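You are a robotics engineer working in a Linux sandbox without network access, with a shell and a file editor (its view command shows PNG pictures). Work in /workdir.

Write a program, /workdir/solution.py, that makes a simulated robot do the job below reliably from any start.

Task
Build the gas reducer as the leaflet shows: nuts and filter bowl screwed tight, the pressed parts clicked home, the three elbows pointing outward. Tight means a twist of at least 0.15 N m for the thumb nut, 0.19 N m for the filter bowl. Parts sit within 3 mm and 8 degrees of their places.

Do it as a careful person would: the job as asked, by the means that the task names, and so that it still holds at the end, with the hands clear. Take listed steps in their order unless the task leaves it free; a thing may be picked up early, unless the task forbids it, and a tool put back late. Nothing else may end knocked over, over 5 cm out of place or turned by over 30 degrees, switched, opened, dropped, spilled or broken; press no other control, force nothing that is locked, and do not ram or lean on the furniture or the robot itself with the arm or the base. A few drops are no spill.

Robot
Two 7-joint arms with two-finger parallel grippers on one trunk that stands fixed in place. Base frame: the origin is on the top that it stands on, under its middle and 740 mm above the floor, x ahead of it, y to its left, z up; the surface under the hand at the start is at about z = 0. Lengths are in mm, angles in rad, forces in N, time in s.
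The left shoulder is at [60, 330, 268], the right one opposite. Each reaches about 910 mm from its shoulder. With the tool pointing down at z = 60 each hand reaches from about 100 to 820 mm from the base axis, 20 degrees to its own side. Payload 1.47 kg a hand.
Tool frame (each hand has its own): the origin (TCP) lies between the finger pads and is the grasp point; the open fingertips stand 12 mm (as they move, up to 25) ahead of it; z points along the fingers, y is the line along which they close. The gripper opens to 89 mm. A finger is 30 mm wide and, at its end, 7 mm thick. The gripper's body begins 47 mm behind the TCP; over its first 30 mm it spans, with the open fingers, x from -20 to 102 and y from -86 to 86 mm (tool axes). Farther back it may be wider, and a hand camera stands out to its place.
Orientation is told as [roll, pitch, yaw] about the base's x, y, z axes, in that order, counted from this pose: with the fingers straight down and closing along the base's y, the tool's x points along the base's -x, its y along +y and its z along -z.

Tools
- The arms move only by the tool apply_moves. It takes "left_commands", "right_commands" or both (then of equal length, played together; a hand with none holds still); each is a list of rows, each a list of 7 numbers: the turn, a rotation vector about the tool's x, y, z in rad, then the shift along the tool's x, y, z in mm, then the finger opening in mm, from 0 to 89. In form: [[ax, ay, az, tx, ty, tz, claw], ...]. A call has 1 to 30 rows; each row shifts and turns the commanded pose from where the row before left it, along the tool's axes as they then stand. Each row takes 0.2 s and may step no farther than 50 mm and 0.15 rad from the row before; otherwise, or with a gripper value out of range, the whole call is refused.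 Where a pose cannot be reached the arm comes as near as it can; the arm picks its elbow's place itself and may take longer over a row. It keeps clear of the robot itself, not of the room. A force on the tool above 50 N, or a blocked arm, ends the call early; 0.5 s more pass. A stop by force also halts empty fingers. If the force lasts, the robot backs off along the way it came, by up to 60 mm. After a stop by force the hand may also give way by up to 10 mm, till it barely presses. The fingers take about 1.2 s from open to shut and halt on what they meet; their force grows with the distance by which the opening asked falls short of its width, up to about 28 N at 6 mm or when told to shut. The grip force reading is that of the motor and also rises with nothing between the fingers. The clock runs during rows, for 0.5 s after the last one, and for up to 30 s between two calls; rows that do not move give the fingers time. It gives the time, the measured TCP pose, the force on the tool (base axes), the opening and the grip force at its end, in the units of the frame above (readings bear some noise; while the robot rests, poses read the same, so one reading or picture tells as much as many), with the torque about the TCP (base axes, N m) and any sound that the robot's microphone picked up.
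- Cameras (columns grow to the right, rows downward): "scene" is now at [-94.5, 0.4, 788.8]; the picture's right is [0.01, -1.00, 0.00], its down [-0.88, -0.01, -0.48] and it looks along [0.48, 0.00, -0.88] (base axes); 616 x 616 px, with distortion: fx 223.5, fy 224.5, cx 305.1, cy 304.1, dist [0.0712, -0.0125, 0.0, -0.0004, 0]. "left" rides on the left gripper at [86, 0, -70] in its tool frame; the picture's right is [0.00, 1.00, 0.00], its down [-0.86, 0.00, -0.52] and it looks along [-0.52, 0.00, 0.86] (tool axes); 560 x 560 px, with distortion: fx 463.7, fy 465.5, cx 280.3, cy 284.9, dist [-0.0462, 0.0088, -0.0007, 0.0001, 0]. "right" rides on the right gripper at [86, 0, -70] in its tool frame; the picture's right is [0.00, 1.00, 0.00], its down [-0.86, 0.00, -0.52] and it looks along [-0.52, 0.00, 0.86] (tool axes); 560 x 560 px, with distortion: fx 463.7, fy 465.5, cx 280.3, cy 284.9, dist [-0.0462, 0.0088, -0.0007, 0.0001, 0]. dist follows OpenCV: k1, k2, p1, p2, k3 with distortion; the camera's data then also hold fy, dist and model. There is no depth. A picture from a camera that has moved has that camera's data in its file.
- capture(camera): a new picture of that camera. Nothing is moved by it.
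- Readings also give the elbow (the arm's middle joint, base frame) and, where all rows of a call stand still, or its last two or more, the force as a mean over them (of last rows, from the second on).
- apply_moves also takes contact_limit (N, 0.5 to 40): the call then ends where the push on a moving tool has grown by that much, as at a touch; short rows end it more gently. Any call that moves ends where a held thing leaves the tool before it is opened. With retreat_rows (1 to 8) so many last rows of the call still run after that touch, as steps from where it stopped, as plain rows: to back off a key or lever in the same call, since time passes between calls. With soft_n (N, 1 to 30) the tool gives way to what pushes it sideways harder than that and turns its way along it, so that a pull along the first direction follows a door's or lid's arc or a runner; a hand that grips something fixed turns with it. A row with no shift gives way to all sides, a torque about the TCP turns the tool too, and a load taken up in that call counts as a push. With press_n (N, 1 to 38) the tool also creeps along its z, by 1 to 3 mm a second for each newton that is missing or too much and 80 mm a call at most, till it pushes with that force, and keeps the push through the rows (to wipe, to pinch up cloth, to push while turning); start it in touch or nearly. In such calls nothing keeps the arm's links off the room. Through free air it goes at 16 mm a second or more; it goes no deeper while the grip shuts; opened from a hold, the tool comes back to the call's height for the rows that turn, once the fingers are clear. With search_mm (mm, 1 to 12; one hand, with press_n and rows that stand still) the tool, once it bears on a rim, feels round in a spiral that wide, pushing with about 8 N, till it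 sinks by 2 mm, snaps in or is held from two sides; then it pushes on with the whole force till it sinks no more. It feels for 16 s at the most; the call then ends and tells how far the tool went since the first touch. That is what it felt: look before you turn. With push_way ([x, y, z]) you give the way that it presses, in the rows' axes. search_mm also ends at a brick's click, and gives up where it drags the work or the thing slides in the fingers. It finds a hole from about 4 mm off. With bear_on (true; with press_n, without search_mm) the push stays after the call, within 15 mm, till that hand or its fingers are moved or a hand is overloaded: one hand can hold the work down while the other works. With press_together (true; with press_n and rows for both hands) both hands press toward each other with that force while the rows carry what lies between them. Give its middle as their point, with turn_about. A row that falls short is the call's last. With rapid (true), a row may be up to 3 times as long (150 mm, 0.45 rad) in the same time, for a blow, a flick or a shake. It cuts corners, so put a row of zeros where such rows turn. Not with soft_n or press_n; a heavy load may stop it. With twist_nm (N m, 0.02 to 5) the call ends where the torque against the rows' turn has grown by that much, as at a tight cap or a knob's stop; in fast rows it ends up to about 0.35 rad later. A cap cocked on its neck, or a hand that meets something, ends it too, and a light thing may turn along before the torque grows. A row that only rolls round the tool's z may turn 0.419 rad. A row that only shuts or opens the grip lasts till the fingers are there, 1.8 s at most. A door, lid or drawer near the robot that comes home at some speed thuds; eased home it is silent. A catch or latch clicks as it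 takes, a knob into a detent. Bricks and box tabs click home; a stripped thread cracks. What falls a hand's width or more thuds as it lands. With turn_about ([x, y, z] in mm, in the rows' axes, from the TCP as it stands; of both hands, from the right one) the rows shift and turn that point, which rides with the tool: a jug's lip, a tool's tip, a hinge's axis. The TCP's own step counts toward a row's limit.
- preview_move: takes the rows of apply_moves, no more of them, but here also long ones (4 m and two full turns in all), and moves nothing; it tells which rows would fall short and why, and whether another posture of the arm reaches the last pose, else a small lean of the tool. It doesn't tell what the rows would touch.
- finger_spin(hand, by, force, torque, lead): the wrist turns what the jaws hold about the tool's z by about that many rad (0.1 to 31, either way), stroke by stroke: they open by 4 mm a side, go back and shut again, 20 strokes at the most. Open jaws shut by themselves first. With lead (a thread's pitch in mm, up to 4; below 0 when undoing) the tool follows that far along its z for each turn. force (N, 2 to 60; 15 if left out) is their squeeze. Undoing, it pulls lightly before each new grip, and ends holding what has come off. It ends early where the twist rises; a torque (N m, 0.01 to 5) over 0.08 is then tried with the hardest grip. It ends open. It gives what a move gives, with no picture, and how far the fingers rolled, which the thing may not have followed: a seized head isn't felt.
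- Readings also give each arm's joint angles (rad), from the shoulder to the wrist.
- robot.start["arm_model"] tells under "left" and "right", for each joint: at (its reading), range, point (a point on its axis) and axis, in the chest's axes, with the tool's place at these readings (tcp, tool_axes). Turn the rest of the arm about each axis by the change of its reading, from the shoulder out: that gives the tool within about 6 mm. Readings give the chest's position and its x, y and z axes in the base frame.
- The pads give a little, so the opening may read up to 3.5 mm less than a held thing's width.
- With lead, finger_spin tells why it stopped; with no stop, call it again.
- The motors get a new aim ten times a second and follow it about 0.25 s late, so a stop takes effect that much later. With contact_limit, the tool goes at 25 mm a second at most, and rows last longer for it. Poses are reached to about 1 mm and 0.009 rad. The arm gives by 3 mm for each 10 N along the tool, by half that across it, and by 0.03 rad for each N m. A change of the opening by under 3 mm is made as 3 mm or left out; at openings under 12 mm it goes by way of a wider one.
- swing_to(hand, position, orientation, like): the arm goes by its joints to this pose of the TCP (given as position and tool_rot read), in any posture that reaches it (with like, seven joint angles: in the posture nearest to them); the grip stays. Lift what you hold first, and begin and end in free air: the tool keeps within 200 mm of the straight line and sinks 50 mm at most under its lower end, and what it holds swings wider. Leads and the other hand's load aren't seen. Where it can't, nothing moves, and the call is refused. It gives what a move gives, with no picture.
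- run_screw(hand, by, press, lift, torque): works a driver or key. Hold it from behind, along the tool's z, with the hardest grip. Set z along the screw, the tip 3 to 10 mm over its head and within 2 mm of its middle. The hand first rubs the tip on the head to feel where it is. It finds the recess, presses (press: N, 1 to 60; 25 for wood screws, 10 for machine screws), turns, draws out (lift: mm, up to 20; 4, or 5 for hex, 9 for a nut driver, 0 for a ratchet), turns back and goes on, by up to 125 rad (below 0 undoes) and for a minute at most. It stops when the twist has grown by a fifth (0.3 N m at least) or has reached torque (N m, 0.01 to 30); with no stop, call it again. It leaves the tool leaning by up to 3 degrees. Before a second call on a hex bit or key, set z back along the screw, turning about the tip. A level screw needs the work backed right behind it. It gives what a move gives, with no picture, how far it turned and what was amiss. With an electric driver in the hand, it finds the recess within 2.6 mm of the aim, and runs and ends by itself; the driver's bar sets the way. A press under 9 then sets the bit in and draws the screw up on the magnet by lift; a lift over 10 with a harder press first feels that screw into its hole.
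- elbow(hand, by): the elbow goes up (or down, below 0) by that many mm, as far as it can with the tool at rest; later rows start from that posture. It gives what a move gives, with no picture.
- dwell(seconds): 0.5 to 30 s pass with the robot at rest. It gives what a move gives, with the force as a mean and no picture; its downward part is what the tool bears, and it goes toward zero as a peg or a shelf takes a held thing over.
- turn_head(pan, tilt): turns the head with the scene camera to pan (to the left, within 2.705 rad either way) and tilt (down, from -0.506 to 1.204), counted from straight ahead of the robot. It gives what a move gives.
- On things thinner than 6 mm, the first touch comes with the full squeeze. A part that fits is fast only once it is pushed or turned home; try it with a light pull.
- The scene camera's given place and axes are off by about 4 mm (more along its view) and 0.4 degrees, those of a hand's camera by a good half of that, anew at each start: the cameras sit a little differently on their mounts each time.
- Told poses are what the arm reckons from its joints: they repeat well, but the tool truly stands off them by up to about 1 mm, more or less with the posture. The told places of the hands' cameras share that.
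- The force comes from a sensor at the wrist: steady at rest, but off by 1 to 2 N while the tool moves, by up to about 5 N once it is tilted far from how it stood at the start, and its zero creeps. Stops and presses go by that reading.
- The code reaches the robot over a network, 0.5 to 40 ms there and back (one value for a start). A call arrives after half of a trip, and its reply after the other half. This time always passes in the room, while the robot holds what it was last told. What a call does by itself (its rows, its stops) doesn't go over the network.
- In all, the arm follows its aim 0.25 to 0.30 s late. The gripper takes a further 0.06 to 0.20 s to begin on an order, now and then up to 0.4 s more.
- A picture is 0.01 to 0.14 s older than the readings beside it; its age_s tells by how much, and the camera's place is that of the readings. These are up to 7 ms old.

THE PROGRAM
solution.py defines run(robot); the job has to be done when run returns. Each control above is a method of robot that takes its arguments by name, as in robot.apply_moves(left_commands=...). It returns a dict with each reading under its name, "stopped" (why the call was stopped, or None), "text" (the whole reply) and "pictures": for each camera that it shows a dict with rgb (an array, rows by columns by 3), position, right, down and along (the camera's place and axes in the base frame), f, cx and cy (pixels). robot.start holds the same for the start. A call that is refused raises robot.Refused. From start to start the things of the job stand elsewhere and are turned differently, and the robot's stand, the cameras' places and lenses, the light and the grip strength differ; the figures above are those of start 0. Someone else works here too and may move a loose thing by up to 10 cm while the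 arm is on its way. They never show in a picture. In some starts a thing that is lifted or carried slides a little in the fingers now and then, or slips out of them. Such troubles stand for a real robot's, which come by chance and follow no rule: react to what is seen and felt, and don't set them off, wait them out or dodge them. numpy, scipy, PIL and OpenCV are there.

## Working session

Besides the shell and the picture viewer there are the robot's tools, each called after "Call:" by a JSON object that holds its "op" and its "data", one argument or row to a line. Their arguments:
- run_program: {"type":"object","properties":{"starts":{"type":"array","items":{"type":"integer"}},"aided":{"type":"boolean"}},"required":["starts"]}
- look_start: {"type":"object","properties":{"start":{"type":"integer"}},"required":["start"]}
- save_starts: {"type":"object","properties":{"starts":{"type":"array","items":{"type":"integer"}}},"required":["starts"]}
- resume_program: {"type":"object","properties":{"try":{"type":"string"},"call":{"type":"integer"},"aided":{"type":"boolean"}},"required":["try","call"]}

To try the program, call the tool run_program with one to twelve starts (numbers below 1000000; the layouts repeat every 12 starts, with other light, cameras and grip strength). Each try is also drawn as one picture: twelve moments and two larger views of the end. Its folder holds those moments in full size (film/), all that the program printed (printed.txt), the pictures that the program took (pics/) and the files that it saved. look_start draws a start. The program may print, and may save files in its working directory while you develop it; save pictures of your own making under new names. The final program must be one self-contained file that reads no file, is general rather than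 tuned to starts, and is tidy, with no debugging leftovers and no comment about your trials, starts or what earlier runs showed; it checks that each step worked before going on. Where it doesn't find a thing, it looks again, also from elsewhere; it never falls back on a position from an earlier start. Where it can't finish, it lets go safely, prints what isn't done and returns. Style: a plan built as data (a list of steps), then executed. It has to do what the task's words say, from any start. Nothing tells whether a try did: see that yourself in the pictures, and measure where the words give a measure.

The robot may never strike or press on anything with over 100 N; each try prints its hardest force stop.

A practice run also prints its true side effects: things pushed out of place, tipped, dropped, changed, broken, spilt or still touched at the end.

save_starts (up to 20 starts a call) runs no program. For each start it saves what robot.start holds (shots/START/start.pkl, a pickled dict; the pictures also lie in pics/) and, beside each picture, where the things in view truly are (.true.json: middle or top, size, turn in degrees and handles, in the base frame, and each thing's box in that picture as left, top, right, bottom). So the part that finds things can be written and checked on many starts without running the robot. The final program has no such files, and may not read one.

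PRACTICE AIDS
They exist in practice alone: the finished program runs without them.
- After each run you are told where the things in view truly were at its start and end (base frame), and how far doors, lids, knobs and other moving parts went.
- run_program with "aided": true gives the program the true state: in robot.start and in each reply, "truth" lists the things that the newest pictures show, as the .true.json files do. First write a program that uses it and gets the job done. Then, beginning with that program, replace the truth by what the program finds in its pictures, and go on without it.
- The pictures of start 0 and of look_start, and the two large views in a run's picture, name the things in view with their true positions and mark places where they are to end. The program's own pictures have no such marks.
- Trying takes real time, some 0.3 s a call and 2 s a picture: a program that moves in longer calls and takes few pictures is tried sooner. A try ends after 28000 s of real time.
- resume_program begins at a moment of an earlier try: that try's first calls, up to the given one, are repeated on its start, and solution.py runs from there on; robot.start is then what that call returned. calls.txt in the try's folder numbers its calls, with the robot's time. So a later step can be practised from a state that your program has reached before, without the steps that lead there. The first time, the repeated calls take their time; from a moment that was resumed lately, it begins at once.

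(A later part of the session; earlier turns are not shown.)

View /tmp/a.png

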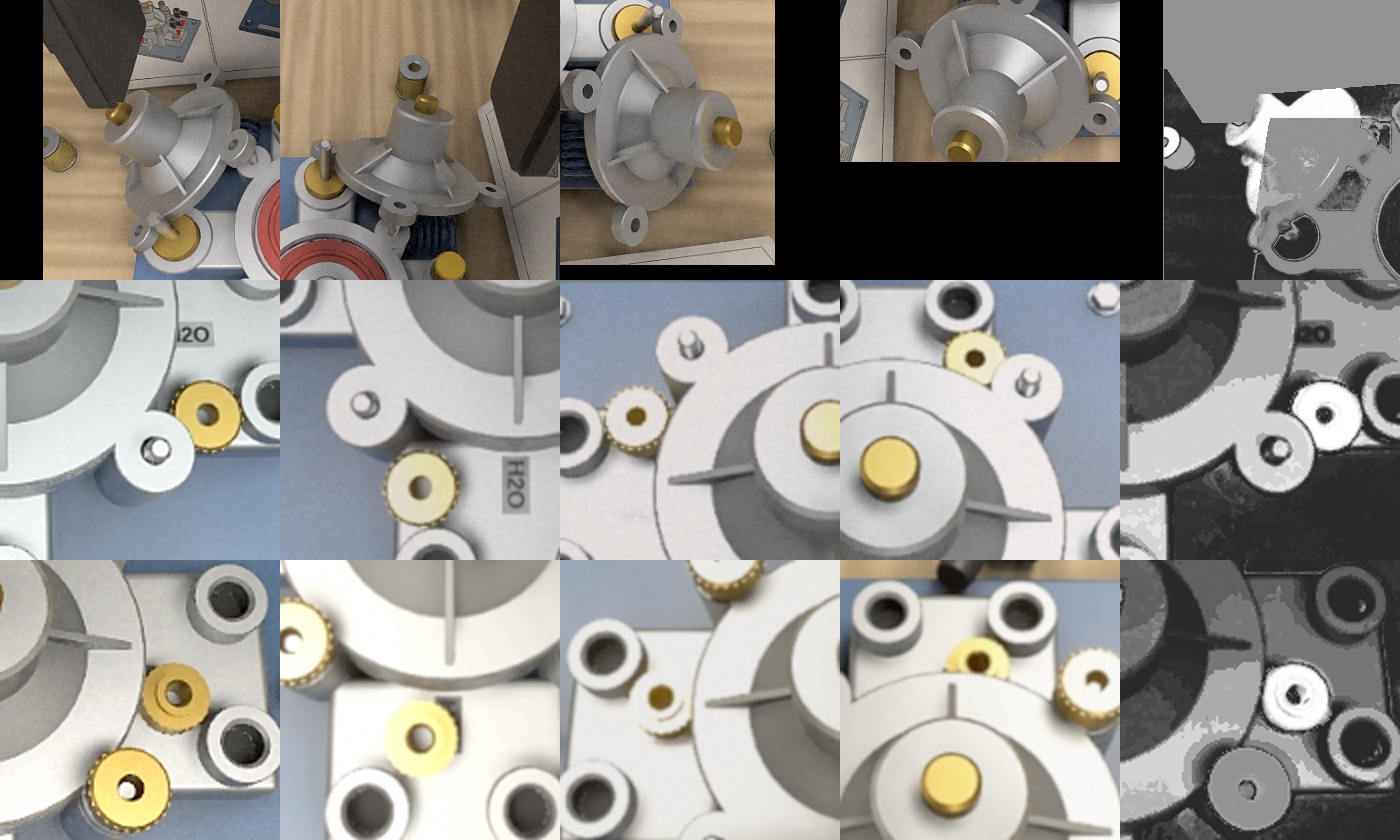

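```bash
cd /workdir && wc -l dev/src/*.py && cat dev/src/00_head.py dev/src/10_geometry.py dev/src/15_shapes.py dev/src/20_view.py
```

```text
    13 dev/src/00_head.py
    98 dev/src/10_geometry.py
   160 dev/src/15_shapes.py
   244 dev/src/20_view.py
   145 dev/src/30_models.py
   287 dev/src/35_scan.py
   337 dev/src/40_motion.py
    53 dev/src/45_plan.py
   274 dev/src/50_bench.py
   400 dev/src/60_job.py
   306 dev/src/70_build.py
  2317 total
"""Builds the gas reducer as its leaflet shows."""

import copy
import itertools
from dataclasses import dataclass, field
from functools import cached_property, lru_cache, partial

import cv2
import numpy as np
from scipy import ndimage
from scipy.spatial import ConvexHull, cKDTree
from scipy.spatial.transform import Rotation

# ---------------------------------------------------------------- geometry

EX, EY, EZ = np.eye(3)
DOWN = np.diag([-1.0, 1.0, -1.0])


def first(entry):
    return entry[0]


def vec(*values):
    return np.array(values, float)


def norm(v):
    return float(np.linalg.norm(v))


def unit(v):
    return v / np.maximum(np.linalg.norm(v, axis=-1, keepdims=True), 1e-12)


def wrap(angle, period=2 * np.pi):
    return (angle + period / 2) % period - period / 2


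def turn(rotvec):
    return cv2.Rodrigues(np.asarray(rotvec, float))[0]


def rotvec(R):
    return Rotation.from_matrix(R).as_rotvec()


def angle_between(a, b):
    return float(np.arccos(np.clip(unit(a) @ unit(b), -1, 1)))


def heading(v):
    return float(np.arctan2(v[1], v[0]))


def toward(angle):
    return vec(np.cos(angle), np.sin(angle), 0)


def yaws(count):
    return np.arange(count) * 2 * np.pi / count


def swing(a, b):
    """The shortest turn that takes direction a to direction b."""
    return turn(unit(np.cross(a, b)) * angle_between(a, b))


def attitude(yaw, tilt=0.0):
    """Tool axes; a positive tilt raises the camera's side of the hand."""
    return turn(EZ * yaw) @ turn(EY * tilt) @ DOWN


class Pose:
    def __init__(self, p=(0, 0, 0), R=None):
        self.p = np.array(p, float)
        self.R = np.eye(3) if R is None else np.array(R, float)

    def __call__(self, points):
        return np.asarray(points, float) @ self.R.T + self.p

    def __matmul__(self, other):
        return Pose(self(other.p), self.R @ other.R)

    @property
    def inv(self):
        return Pose(-self.R.T @ self.p, self.R.T)

    @property
    def axis(self):
        return self.R[:, 2]

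    @property
    def yaw(self):
        return heading(self.R[:, 1]) - np.pi / 2

    def shifted(self, by):
        return Pose(self.p + by, self.R)

    def raised(self, by):
        return self.shifted(EZ * by)

    def turned(self, by, about):
        Q = turn(by)
        return Pose(about + Q @ (self.p - about), Q @ self.R)


def flat_pose(x, y, z=0.0, yaw=0.0):
    return Pose((x, y, z), turn(EZ * yaw))


# ---------------------------------------------------------------- shapes

@dataclass
class Piece:
    """A skin of quadrilaterals: corners[i, j] is corner j of ring i, rings counted from the underside."""
    corners: np.ndarray
    colour: str
    smooth: bool = True
    drawn: bool = True

    def at(self, pose):
        return Piece(pose(self.corners), self.colour, self.smooth, self.drawn)

    @cached_property
    def dots(self):
        """The corners, and further points along the long edges."""
        here = self.corners.reshape(-1, 3)
        return np.vstack([here] + [spread(here, np.roll(self.corners, 1, k).reshape(-1, 3), 15)[0] for k in (0, 1)])


def lathe(colour, profile, x=0.0, y=0.0, sides=None, drawn=True):
    """A turned piece from (radius, height) pairs that run out along the underside, up, and in along the top."""
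    r, z = np.array(profile, float).T
    count = sides or (24 if r.max() < 14 else 48)
    a = np.arange(count) * 2 * np.pi / count
    r = r * (1 if sides else 1 + 3.3 / count ** 2)
    corners = np.stack([np.outer(r, np.cos(a)) + x, np.outer(r, np.sin(a)) + y, np.outer(z, np.ones(count))], -1)
    return Piece(corners, colour, not sides, drawn)


def rod(colour, radius, z0, z1, x=0.0, y=0.0, bevel=0.0, **options):
    edge = [(radius, z1 - bevel), (radius - bevel, z1)] if bevel else [(radius, z1)]
    return lathe(colour, [(0, z0), (radius, z0), *edge, (0, z1)], x, y, **options)


def tube(colour, inner, outer, z0, z1, x=0.0, y=0.0):
    half = (z0 + z1) / 2
    return lathe(colour, [(inner, half), (inner, z0), (outer, z0), (outer, z1), (inner, z1), (inner, half)], x, y)


def coil(colour, inner, outer, height):
    """A tube whose ends are rounded like wire."""
    wire = (outer - inner) / 2
    end = [(outer - wire - wire * np.cos(a), wire - wire * np.sin(a)) for a in yaws(12)[:7]]
    return lathe(colour, [(inner, height / 2), *end, *((r, height - z) for r, z in end[::-1]), (inner, height / 2)])


def brick(colour, x0, x1, y0, y1, z0, z1, drawn=True):
    (x0, x1), (y0, y1) = sorted((x0, x1)), sorted((y0, y1))
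    ring = np.array([(x0, y0), (x1, y0), (x1, y1), (x0, y1)], float)
    middle = np.tile(ring.mean(0), (4, 1))
    rings = [np.c_[xy, np.full(4, z)] for xy, z in ((middle, z0), (ring, z0), (ring, z1), (middle, z1))]
    return Piece(np.array(rings), colour, False, drawn)


def wedge(colour, toe, heel, half_width, z0, z1):
    """A piece that rises along x from its toe to its upright heel."""
    piece = brick(colour, toe, heel, -half_width, half_width, z0, z1)
    piece.corners[2:, :, 0] = heel - (heel - piece.corners[2:, :, 0]) * 0.005
    return piece


def spread(starts, ends, spacing):
    """Evenly spaced points on line segments, with the segment and the length that each stands for."""
    lengths = np.linalg.norm(ends - starts, axis=1)
    counts = np.where(lengths > 0.05, np.maximum(1, np.round(lengths / spacing)), 0).astype(int)
    owner = np.repeat(np.arange(len(starts)), counts)
    share = (np.arange(counts.sum()) - np.repeat(np.cumsum(counts) - counts, counts) + 0.5) / counts[owner]
    return starts[owner] + (ends - starts)[owner] * share[:, None], owner, (lengths / np.maximum(counts, 1))[owner]


class Shape:
    def __init__(self, *pieces, spacing=1.6):
        self.pieces, self.spacing = pieces, spacing
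        quads, normals, colours, edges = [], [], [], []
        for piece in pieces:
            here, beside = piece.corners, np.roll(piece.corners, -1, 1)
            quad = np.stack([here[:-1], beside[:-1], beside[1:], here[1:]], 2)
            normal = unit(np.cross(quad[:, :, 2] - quad[:, :, 0], quad[:, :, 3] - quad[:, :, 1]))
            quads.append(quad.reshape(-1, 4, 3))
            normals.append(normal.reshape(-1, 3))
            colours += [piece.colour] * len(quads[-1])
            rings = (here[1:-1], beside[1:-1], normal[:-1], normal[1:], True)
            seams = (here[:-1], here[1:], np.roll(normal, 1, 1), normal, not piece.smooth)
            for *arrays, creased in (rings, seams) if piece.drawn else ():
                a, b, left, right = (array.reshape(-1, 3) for array in arrays)
                points, i, lengths = spread(a, b, spacing)
                sharp = creased & ((left * right).sum(1) < 0.8)
                edges.append((points, unit(b - a)[i], left[i], right[i], sharp[i], lengths))
        self.quads, self.normals = np.vstack(quads), np.vstack(normals)
        self.palette, self.colours = np.unique(colours, return_inverse=True)
        self.points, self.ways, self.left, self.right, self.sharp, self.lengths = map(np.concatenate, zip(*edges))
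        self.corners = np.unique(self.quads.reshape(-1, 3).round(2), axis=0)
        self.middle = (self.corners.min(0) + self.corners.max(0)) / 2
        self.half = self.corners.max(0) - self.middle
        self.radius = float(np.linalg.norm(self.corners - self.middle, axis=1).max())

    @cached_property
    def patches(self):
        """Points spread over the surface, with their normals, colours and areas."""
        a, b, c, d = self.quads.transpose(1, 0, 2)
        low, high = (a + b) / 2, (c + d) / 2
        middles, strip, heights = spread(low, high, self.spacing)
        share = np.linalg.norm(middles - low[strip], axis=1) / np.linalg.norm(high - low, axis=1)[strip]
        starts, ends = (u[strip] + (v - u)[strip] * share[:, None] for u, v in ((a, d), (b, c)))
        points, row, widths = spread(starts, ends, self.spacing)
        return points, self.normals[strip[row]], self.colours[strip[row]], widths * heights[row]

    def thinned(self, spacing):
        points = np.r_[self.corners, self.points, self.patches[0]]
        return points[np.unique((points / spacing).round(), axis=0, return_index=True)[1]]

    @cached_property
    def balls(self):
        points = self.thinned(5)
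        return np.c_[points, np.zeros(len(points))]

    @cached_property
    def tree(self):
        return cKDTree(self.thinned(1.5))

    @cached_property
    def weight_centre(self):
        points, _, _, areas = self.patches
        return np.average(points, 0, areas)

    def resting(self, R, xy, floor=0.0):
        """The pose, turned by R, that has the middle over xy and the lowest point on the floor."""
        return Pose((*(xy[:2] - (R @ self.middle)[:2]), floor - (self.corners @ R[2]).min()), R)

    def hides(self, eye, points):
        """Which points lie behind this shape as seen from the eye, all in the shape's own frame."""
        hidden = np.zeros(len(points), bool)
        sight = points - eye
        reach = np.linalg.norm(sight, axis=1)
        sight = sight / reach[:, None]
        near = np.flatnonzero(np.linalg.norm(np.cross(sight, self.middle - eye), axis=1) < self.radius)
        offsets = ((self.quads[:, 0] - eye) * self.normals).sum(1)
        facing = offsets < 0
        corners, normals, offsets = unit(self.quads[facing] - eye), self.normals[facing], offsets[facing]
        centres = unit(corners.sum(1))
        i, j = np.nonzero(sight[near] @ centres.T >= np.einsum("qck,qk->qc", corners, centres).min(1))
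        i = near[i]
        walls = np.cross(corners, np.roll(corners, -1, 1))
        inside = (np.einsum("nck,nk->nc", walls[j], sight[i]) <= 1e-12).all(1)
        slope = np.minimum((normals[j] * sight[i]).sum(1), -1e-9)
        hidden[i[inside & (offsets[j] / slope < reach[i] - 0.7)]] = True
        return hidden


@lru_cache(maxsize=64)
def finger_shape(opening, margin=0.0):
    tip, half, m = tip_reach(opening), opening / 2, margin
    return Shape(*(brick("black", -wide - m, wide + m, side * (half + inner - m), side * (half + outer + m),
                         tip - back, tip - front + m)
                   for side in (-1, 1)
                   for wide, inner, outer, front, back in ((15, 0, 6.5, 0, 41), (8, 6, 12.5, 10, 41),
                                                           (16, 0, 19, 39, 75), (8, 12, 48, 44, 85))))


# ---------------------------------------------------------------- pictures

LENS_PLACE = vec(86, 0, -70)
LENS_WAY = unit(vec(-0.52, 0, 0.86))
LENS_TILT = angle_between(LENS_WAY, EZ)
TONES = np.array([(1 / 3, 1 / 3, 1 / 3), (1.5, -1.5, 0), (0.5, 0.5, -1)], np.float32)  # lightness, red, yellow

# Each colour runs from shade to glare through these tints (see View.tints).
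COLOURS = {
    "wood": [(-1.1, 0.02, 0.03), (0, 0, 0), (0.25, -0.02, -0.03)],
    "brass": [(-1.9, 0.25, 0.6), (-1, 0.22, 0.85), (-0.6, 0.07, 0.48), (0.2, 0.05, 0.44), (0.45, -0.13, 0.2),
              (0.55, -0.16, -0.2)],
    "yellow": [(-0.5, 0.1, 1.2), (0, 0.06, 1.1), (0.1, 0.05, 0.8), (0.3, 0, 0.5)],
    "green": [(-1.2, -0.45, 0.1), (-0.4, -0.66, 0.12), (0, -0.4, -0.08)],
    "red": [(-1.3, 0.6, -0.15), (-0.7, 0.8, -0.12), (-0.6, 0.6, -0.18), (-0.2, 0.4, -0.2)],
    "orange": [(-1.3, 0.5, 0.5), (-0.8, 0.33, 0.2), (0.1, 0.3, 0.18), (0.4, 0.08, 0.06), (0.5, -0.14, -0.14)],
    "blue": [(-1.7, -0.35, -0.5), (-0.7, -0.52, -0.65), (-0.6, -0.36, -0.48), (-0.1, -0.3, -0.42)],
    "grey": [(-0.9, -0.14, -0.23), (0.55, -0.17, -0.26)],
    "steel": [(-1.1, 0.02, 0.03), (0, 0, 0), (0.55, -0.17, -0.26), (-0.9, -0.14, -0.23)],  # may mirror the wood
    "black": [(-2.1, -0.1, -0.17), (-0.7, -0.15, -0.27)],
    "slate": [(-1.4, -0.16, -0.26), (-0.3, -0.19, -0.3)],
    "white": [(-0.2, -0.13, -0.19), (0.5, -0.14, -0.22)],
}
TINT_SPREAD, TINT_LEAST, TINT_MOST = vec(0.36, 0.06, 0.09), vec(-2.6, -1, -0.9), vec(1, 1.2, 1.7)


def tint_cells(tints):
    cells = (np.clip(tints, TINT_LEAST, TINT_MOST) - TINT_LEAST) * (3 / TINT_SPREAD)
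    return tuple(np.moveaxis(cells.round().astype(np.int16), -1, 0))


@lru_cache(maxsize=None)
def likeness_table(colour):
    line = np.array(COLOURS[colour], float)
    elsewhere = np.ones(np.add(tint_cells(TINT_MOST), 1), bool)
    elsewhere[tint_cells(spread(line[:-1], line[1:], 0.01)[0])] = False
    return np.exp(-(ndimage.distance_transform_edt(elsewhere) / 5) ** 3).astype(np.float32)


def viewpoint(target, distance, yaw, tilt=LENS_TILT):
    """The tool pose from which the hand's camera has the target in the middle of its picture."""
    R = attitude(yaw, tilt)
    return Pose(target - R @ (LENS_PLACE + LENS_WAY * distance), R)


@dataclass
class Mount:
    """How a camera truly sits, in the frame in which it is told to sit, and how it shows the table's wood."""
    error: Pose = field(default_factory=Pose)
    wood: tuple = (5.0, 0.16, 0.28)


class View:
    def __init__(self, picture, mount, tool=None, opening=None):
        self.rgb = np.ascontiguousarray(picture["rgb"], np.uint8)
        u, _, v = np.linalg.svd(np.array([picture[name] for name in ("right", "down", "along")], float).T)
        self.told = Pose(picture["position"], u @ v)
        self.focal = vec(picture["f"], picture.get("fy", picture["f"]))
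        self.centre = vec(picture["cx"], picture["cy"])
        self.dist = np.array(picture.get("dist", np.zeros(5)), float)
        self.size = vec(*self.rgb.shape[1::-1])
        self.mount, self.tool, self.opening = mount, tool, opening

    @property
    def pose(self):
        return self.told @ self.mount.error

    def within(self, frame):
        """The same picture, with its camera placed in another frame."""
        view = copy.copy(self)
        view.told, view.tool = frame.inv @ self.told, frame.inv @ self.tool
        return view

    def pixels(self, local):
        depth = np.maximum(local[..., 2], 1.0)
        x, y = np.clip(local[..., 0] / depth, -1.6, 1.6), np.clip(local[..., 1] / depth, -1.6, 1.6)
        k1, k2, p1, p2, k3 = self.dist
        r = x * x + y * y
        gain = 1 + r * (k1 + r * (k2 + r * k3))
        bent = (x * gain + 2 * p1 * x * y + p2 * (r + 2 * x * x), y * gain + p1 * (r + 2 * y * y) + 2 * p2 * x * y)
        return np.stack(bent, -1) * self.focal + self.centre

    def project(self, points):
        return self.pixels(self.pose.inv(points))

    def rays(self, pixels):
        ideal = (np.asarray(pixels, float).reshape(-1, 1, 2) - self.centre) / self.focal
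        flat = cv2.undistortPoints(ideal, np.eye(3), self.dist)[:, 0]
        return unit(np.c_[flat, np.ones(len(flat))]) @ self.pose.R.T

    def on_level(self, pixels, height=0.0):
        rays, eye = self.rays(pixels), self.pose.p
        return eye + rays * ((height - eye[2]) / np.minimum(rays[:, 2:], -1e-3))

    @cached_property
    def soft(self):
        return cv2.GaussianBlur(self.rgb.astype(np.float32), (0, 0), 0.6)

    @cached_property
    def tints(self):
        """Lightness, red over green and green over blue: logarithms, counted from those of the table's wood."""
        red, green, blue = np.log(cv2.GaussianBlur(self.soft, (0, 0), 0.6) + 8).transpose(2, 0, 1)
        tints = np.dstack([green, red - green, green - blue])
        wooden = (np.abs(tints - (5.0, 0.16, 0.28)) < (0.7, 0.1, 0.1)).all(2)
        if wooden.mean() > 0.08:
            self.mount.wood = np.median(tints[wooden], axis=0)
        return tint_cells(tints - self.mount.wood)

    def likeness(self, colour):
        return likeness_table(colour)[self.tints]

    def covered(self, pieces, margin):
        """A mask of the pixels within the margin of any of the (piece, pose) pairs."""
        mask = np.zeros(self.rgb.shape[:2], np.uint8)
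        for piece, pose in pieces:
            local = (self.pose.inv @ pose)(piece.dots)
            local = local[(np.abs(local[:, :2]) < 1.6 * local[:, 2:]).all(1)]
            if len(local) > 2:
                cv2.fillConvexPoly(mask, cv2.convexHull(self.pixels(local).round().astype(np.int32)), 1)
        return cv2.dilate(mask, np.ones((2 * margin + 1,) * 2)) > 0

    @property
    def fingers(self):
        return [(finger_shape(round(self.opening * 2) / 2, 0.9), self.tool)] if self.tool else []

    def sample(self, image, pixels):
        if not pixels.size:
            return np.zeros(pixels.shape[:-1] + image.shape[2:])
        flat = pixels.reshape(-1, pixels.shape[-2], 2).astype(np.float32)
        values = cv2.remap(image, flat, None, cv2.INTER_LINEAR, borderMode=cv2.BORDER_REPLICATE)
        return values.reshape(pixels.shape[:-1] + image.shape[2:])

    def sees(self, points, things=()):
        """Which points are in the picture and hidden neither by the fingers nor by the (shape, pose) pairs."""
        pixels = self.project(points)
        seen = ((pixels > 3) & (pixels < self.size - 4)).all(1) & (self.pose.inv(points)[:, 2] > 20)
        for shape, pose in [*things, *self.fingers]:
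            back = pose.inv
            seen[seen] = ~shape.hides(back(self.pose.p), back(points[seen]))
        return seen

    def contour(self, shape, pose, others=()):
        """The indices of the shape's edge points that show as an outline or a crease."""
        sight = unit(pose.inv(self.pose.p) - shape.points)
        left, right = (sight * shape.left).sum(1) > 0, (sight * shape.right).sum(1) > 0
        picks = np.flatnonzero((left != right) | (shape.sharp & left))
        return picks[self.sees(pose(shape.points[picks]), [(shape, pose), *others])]

    def edge_profiles(self, points, ways, reach):
        """The strength of the picture's edges across each projected edge point, in steps of half a pixel."""
        pixels = self.project(points)
        along = self.project(points + ways * 0.1) - pixels
        scale = np.linalg.norm(along, axis=1) * 10
        along = unit(along)
        across = along[:, ::-1] * (-1, 1)
        offsets = np.arange(-round(reach * 2) - 2, round(reach * 2) + 3) / 2
        lines = pixels[:, None] + across[:, None] * offsets[:, None]
        rgb = sum(self.sample(self.soft, lines + along[:, None] * s) for s in (-1.3, 0, 1.3)) / 3
        level = ndimage.uniform_filter1d(rgb, 15, axis=1, mode="nearest")[:, 1:-1] + 18
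        change = ((rgb[:, 2:] - rgb[:, :-2]) / level) @ TONES.T
        return pixels, across, scale, offsets[1:-1], np.linalg.norm(change, axis=2)

    def match(self, shape, pose, picks, reach):
        """Pairs the picked edge points with the likeliest edge of the picture within reach."""
        points = shape.points[picks]
        pixels, across, scale, offsets, strength = self.edge_profiles(pose(points), shape.ways[picks] @ pose.R.T, reach)
        before, here, after = strength[:, :-2], strength[:, 1:-1], strength[:, 2:]
        liking = np.sqrt(here) * ((here >= before) & (here > after)) * np.exp(-(offsets[1:-1] / reach) ** 2)
        rows, best = np.arange(len(points)), liking.argmax(1)
        a, b, c = before[rows, best], here[rows, best], after[rows, best]
        shift = offsets[1:-1][best] + np.clip(0.25 * (a - c) / np.minimum(a - 2 * b + c, -1e-9), -0.25, 0.25)
        trust = np.clip((b - 0.015) / 0.06, 0, 1) * (liking[rows, best] > 0)
        return Matches(self, points, pixels + across * shift[:, None], across, trust, shape.lengths[picks] * scale)


@dataclass
class Matches:
    view: View
    points: np.ndarray
    pixels: np.ndarray
    across: np.ndarray
    trust: np.ndarray
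    lengths: np.ndarray

    def misses(self, pose, error):
        local = ((self.view.pose @ error).inv @ pose)(self.points)
        return ((self.view.pixels(local) - self.pixels) * self.across).sum(1)


@dataclass
class Fit:
    pose: Pose
    score: float
    shown: float


def best_fit(fits):
    return max(fits, key=lambda found: found.score)


def fit(shape, pose, views, freedom, reaches=(8, 5, 3, 2), others=(), axes=None, pivot=None, mount=None):
    """Lays the shape's edges on those of the pictures.

    freedom is how far the pose is expected to be off: three shifts along the axes and three turns about the pivot.
    With mount, that camera's place on the hand is corrected as well. The score is the share of edges found.
    """
    axes = np.eye(3) if axes is None else axes
    pivot = shape.middle if pivot is None else pivot
    sigma = np.r_[freedom, (3, 3, 3, 0.005, 0.005, 0.005) if mount else np.zeros(6)]
    free = np.flatnonzero(sigma)
    total = np.zeros(len(free))

    def moved(step):
        d = np.zeros(12)
        d[free] = step * sigma[free]
        there = pose.turned(axes @ d[3:6], pose(pivot)).shifted(axes @ d[:3])
        return there, Pose(d[6:9], turn(d[9:]))

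    def misses(step):
        return np.concatenate([m.misses(*moved(step)) for m in matches])

    for reach in reaches:
        picks = [view.contour(shape, pose, others) for view in views]
        if sum(map(len, picks)) < 6:
            return Fit(pose, 0.0, 0.0)
        for _ in range(2):
            matches = [view.match(shape, pose, pick, reach) for view, pick in zip(views, picks)]
            trust, lengths = (np.concatenate([getattr(m, name) for m in matches]) for name in ("trust", "lengths"))
            step = np.zeros(len(free))
            left = miss = misses(step)
            if not len(free):
                break
            J = np.stack([misses(row * 1e-3) - miss for row in np.eye(len(free))], 1) / 1e-3
            for _ in range(4):
                weight = 0.1 * trust * lengths / (1 + (left / (0.3 * reach)) ** 2) ** 2
                step = -np.linalg.solve((J.T * weight) @ J + np.eye(len(free)), (J.T * weight) @ miss + total)
                left = miss + J @ step
            total += step
            pose, error = moved(step)
            if mount:
                mount.error = mount.error @ error
    return Fit(pose, float((trust * lengths * np.exp(-(left / 1.4) ** 2)).sum() / lengths.sum()), float(lengths.sum()))
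```

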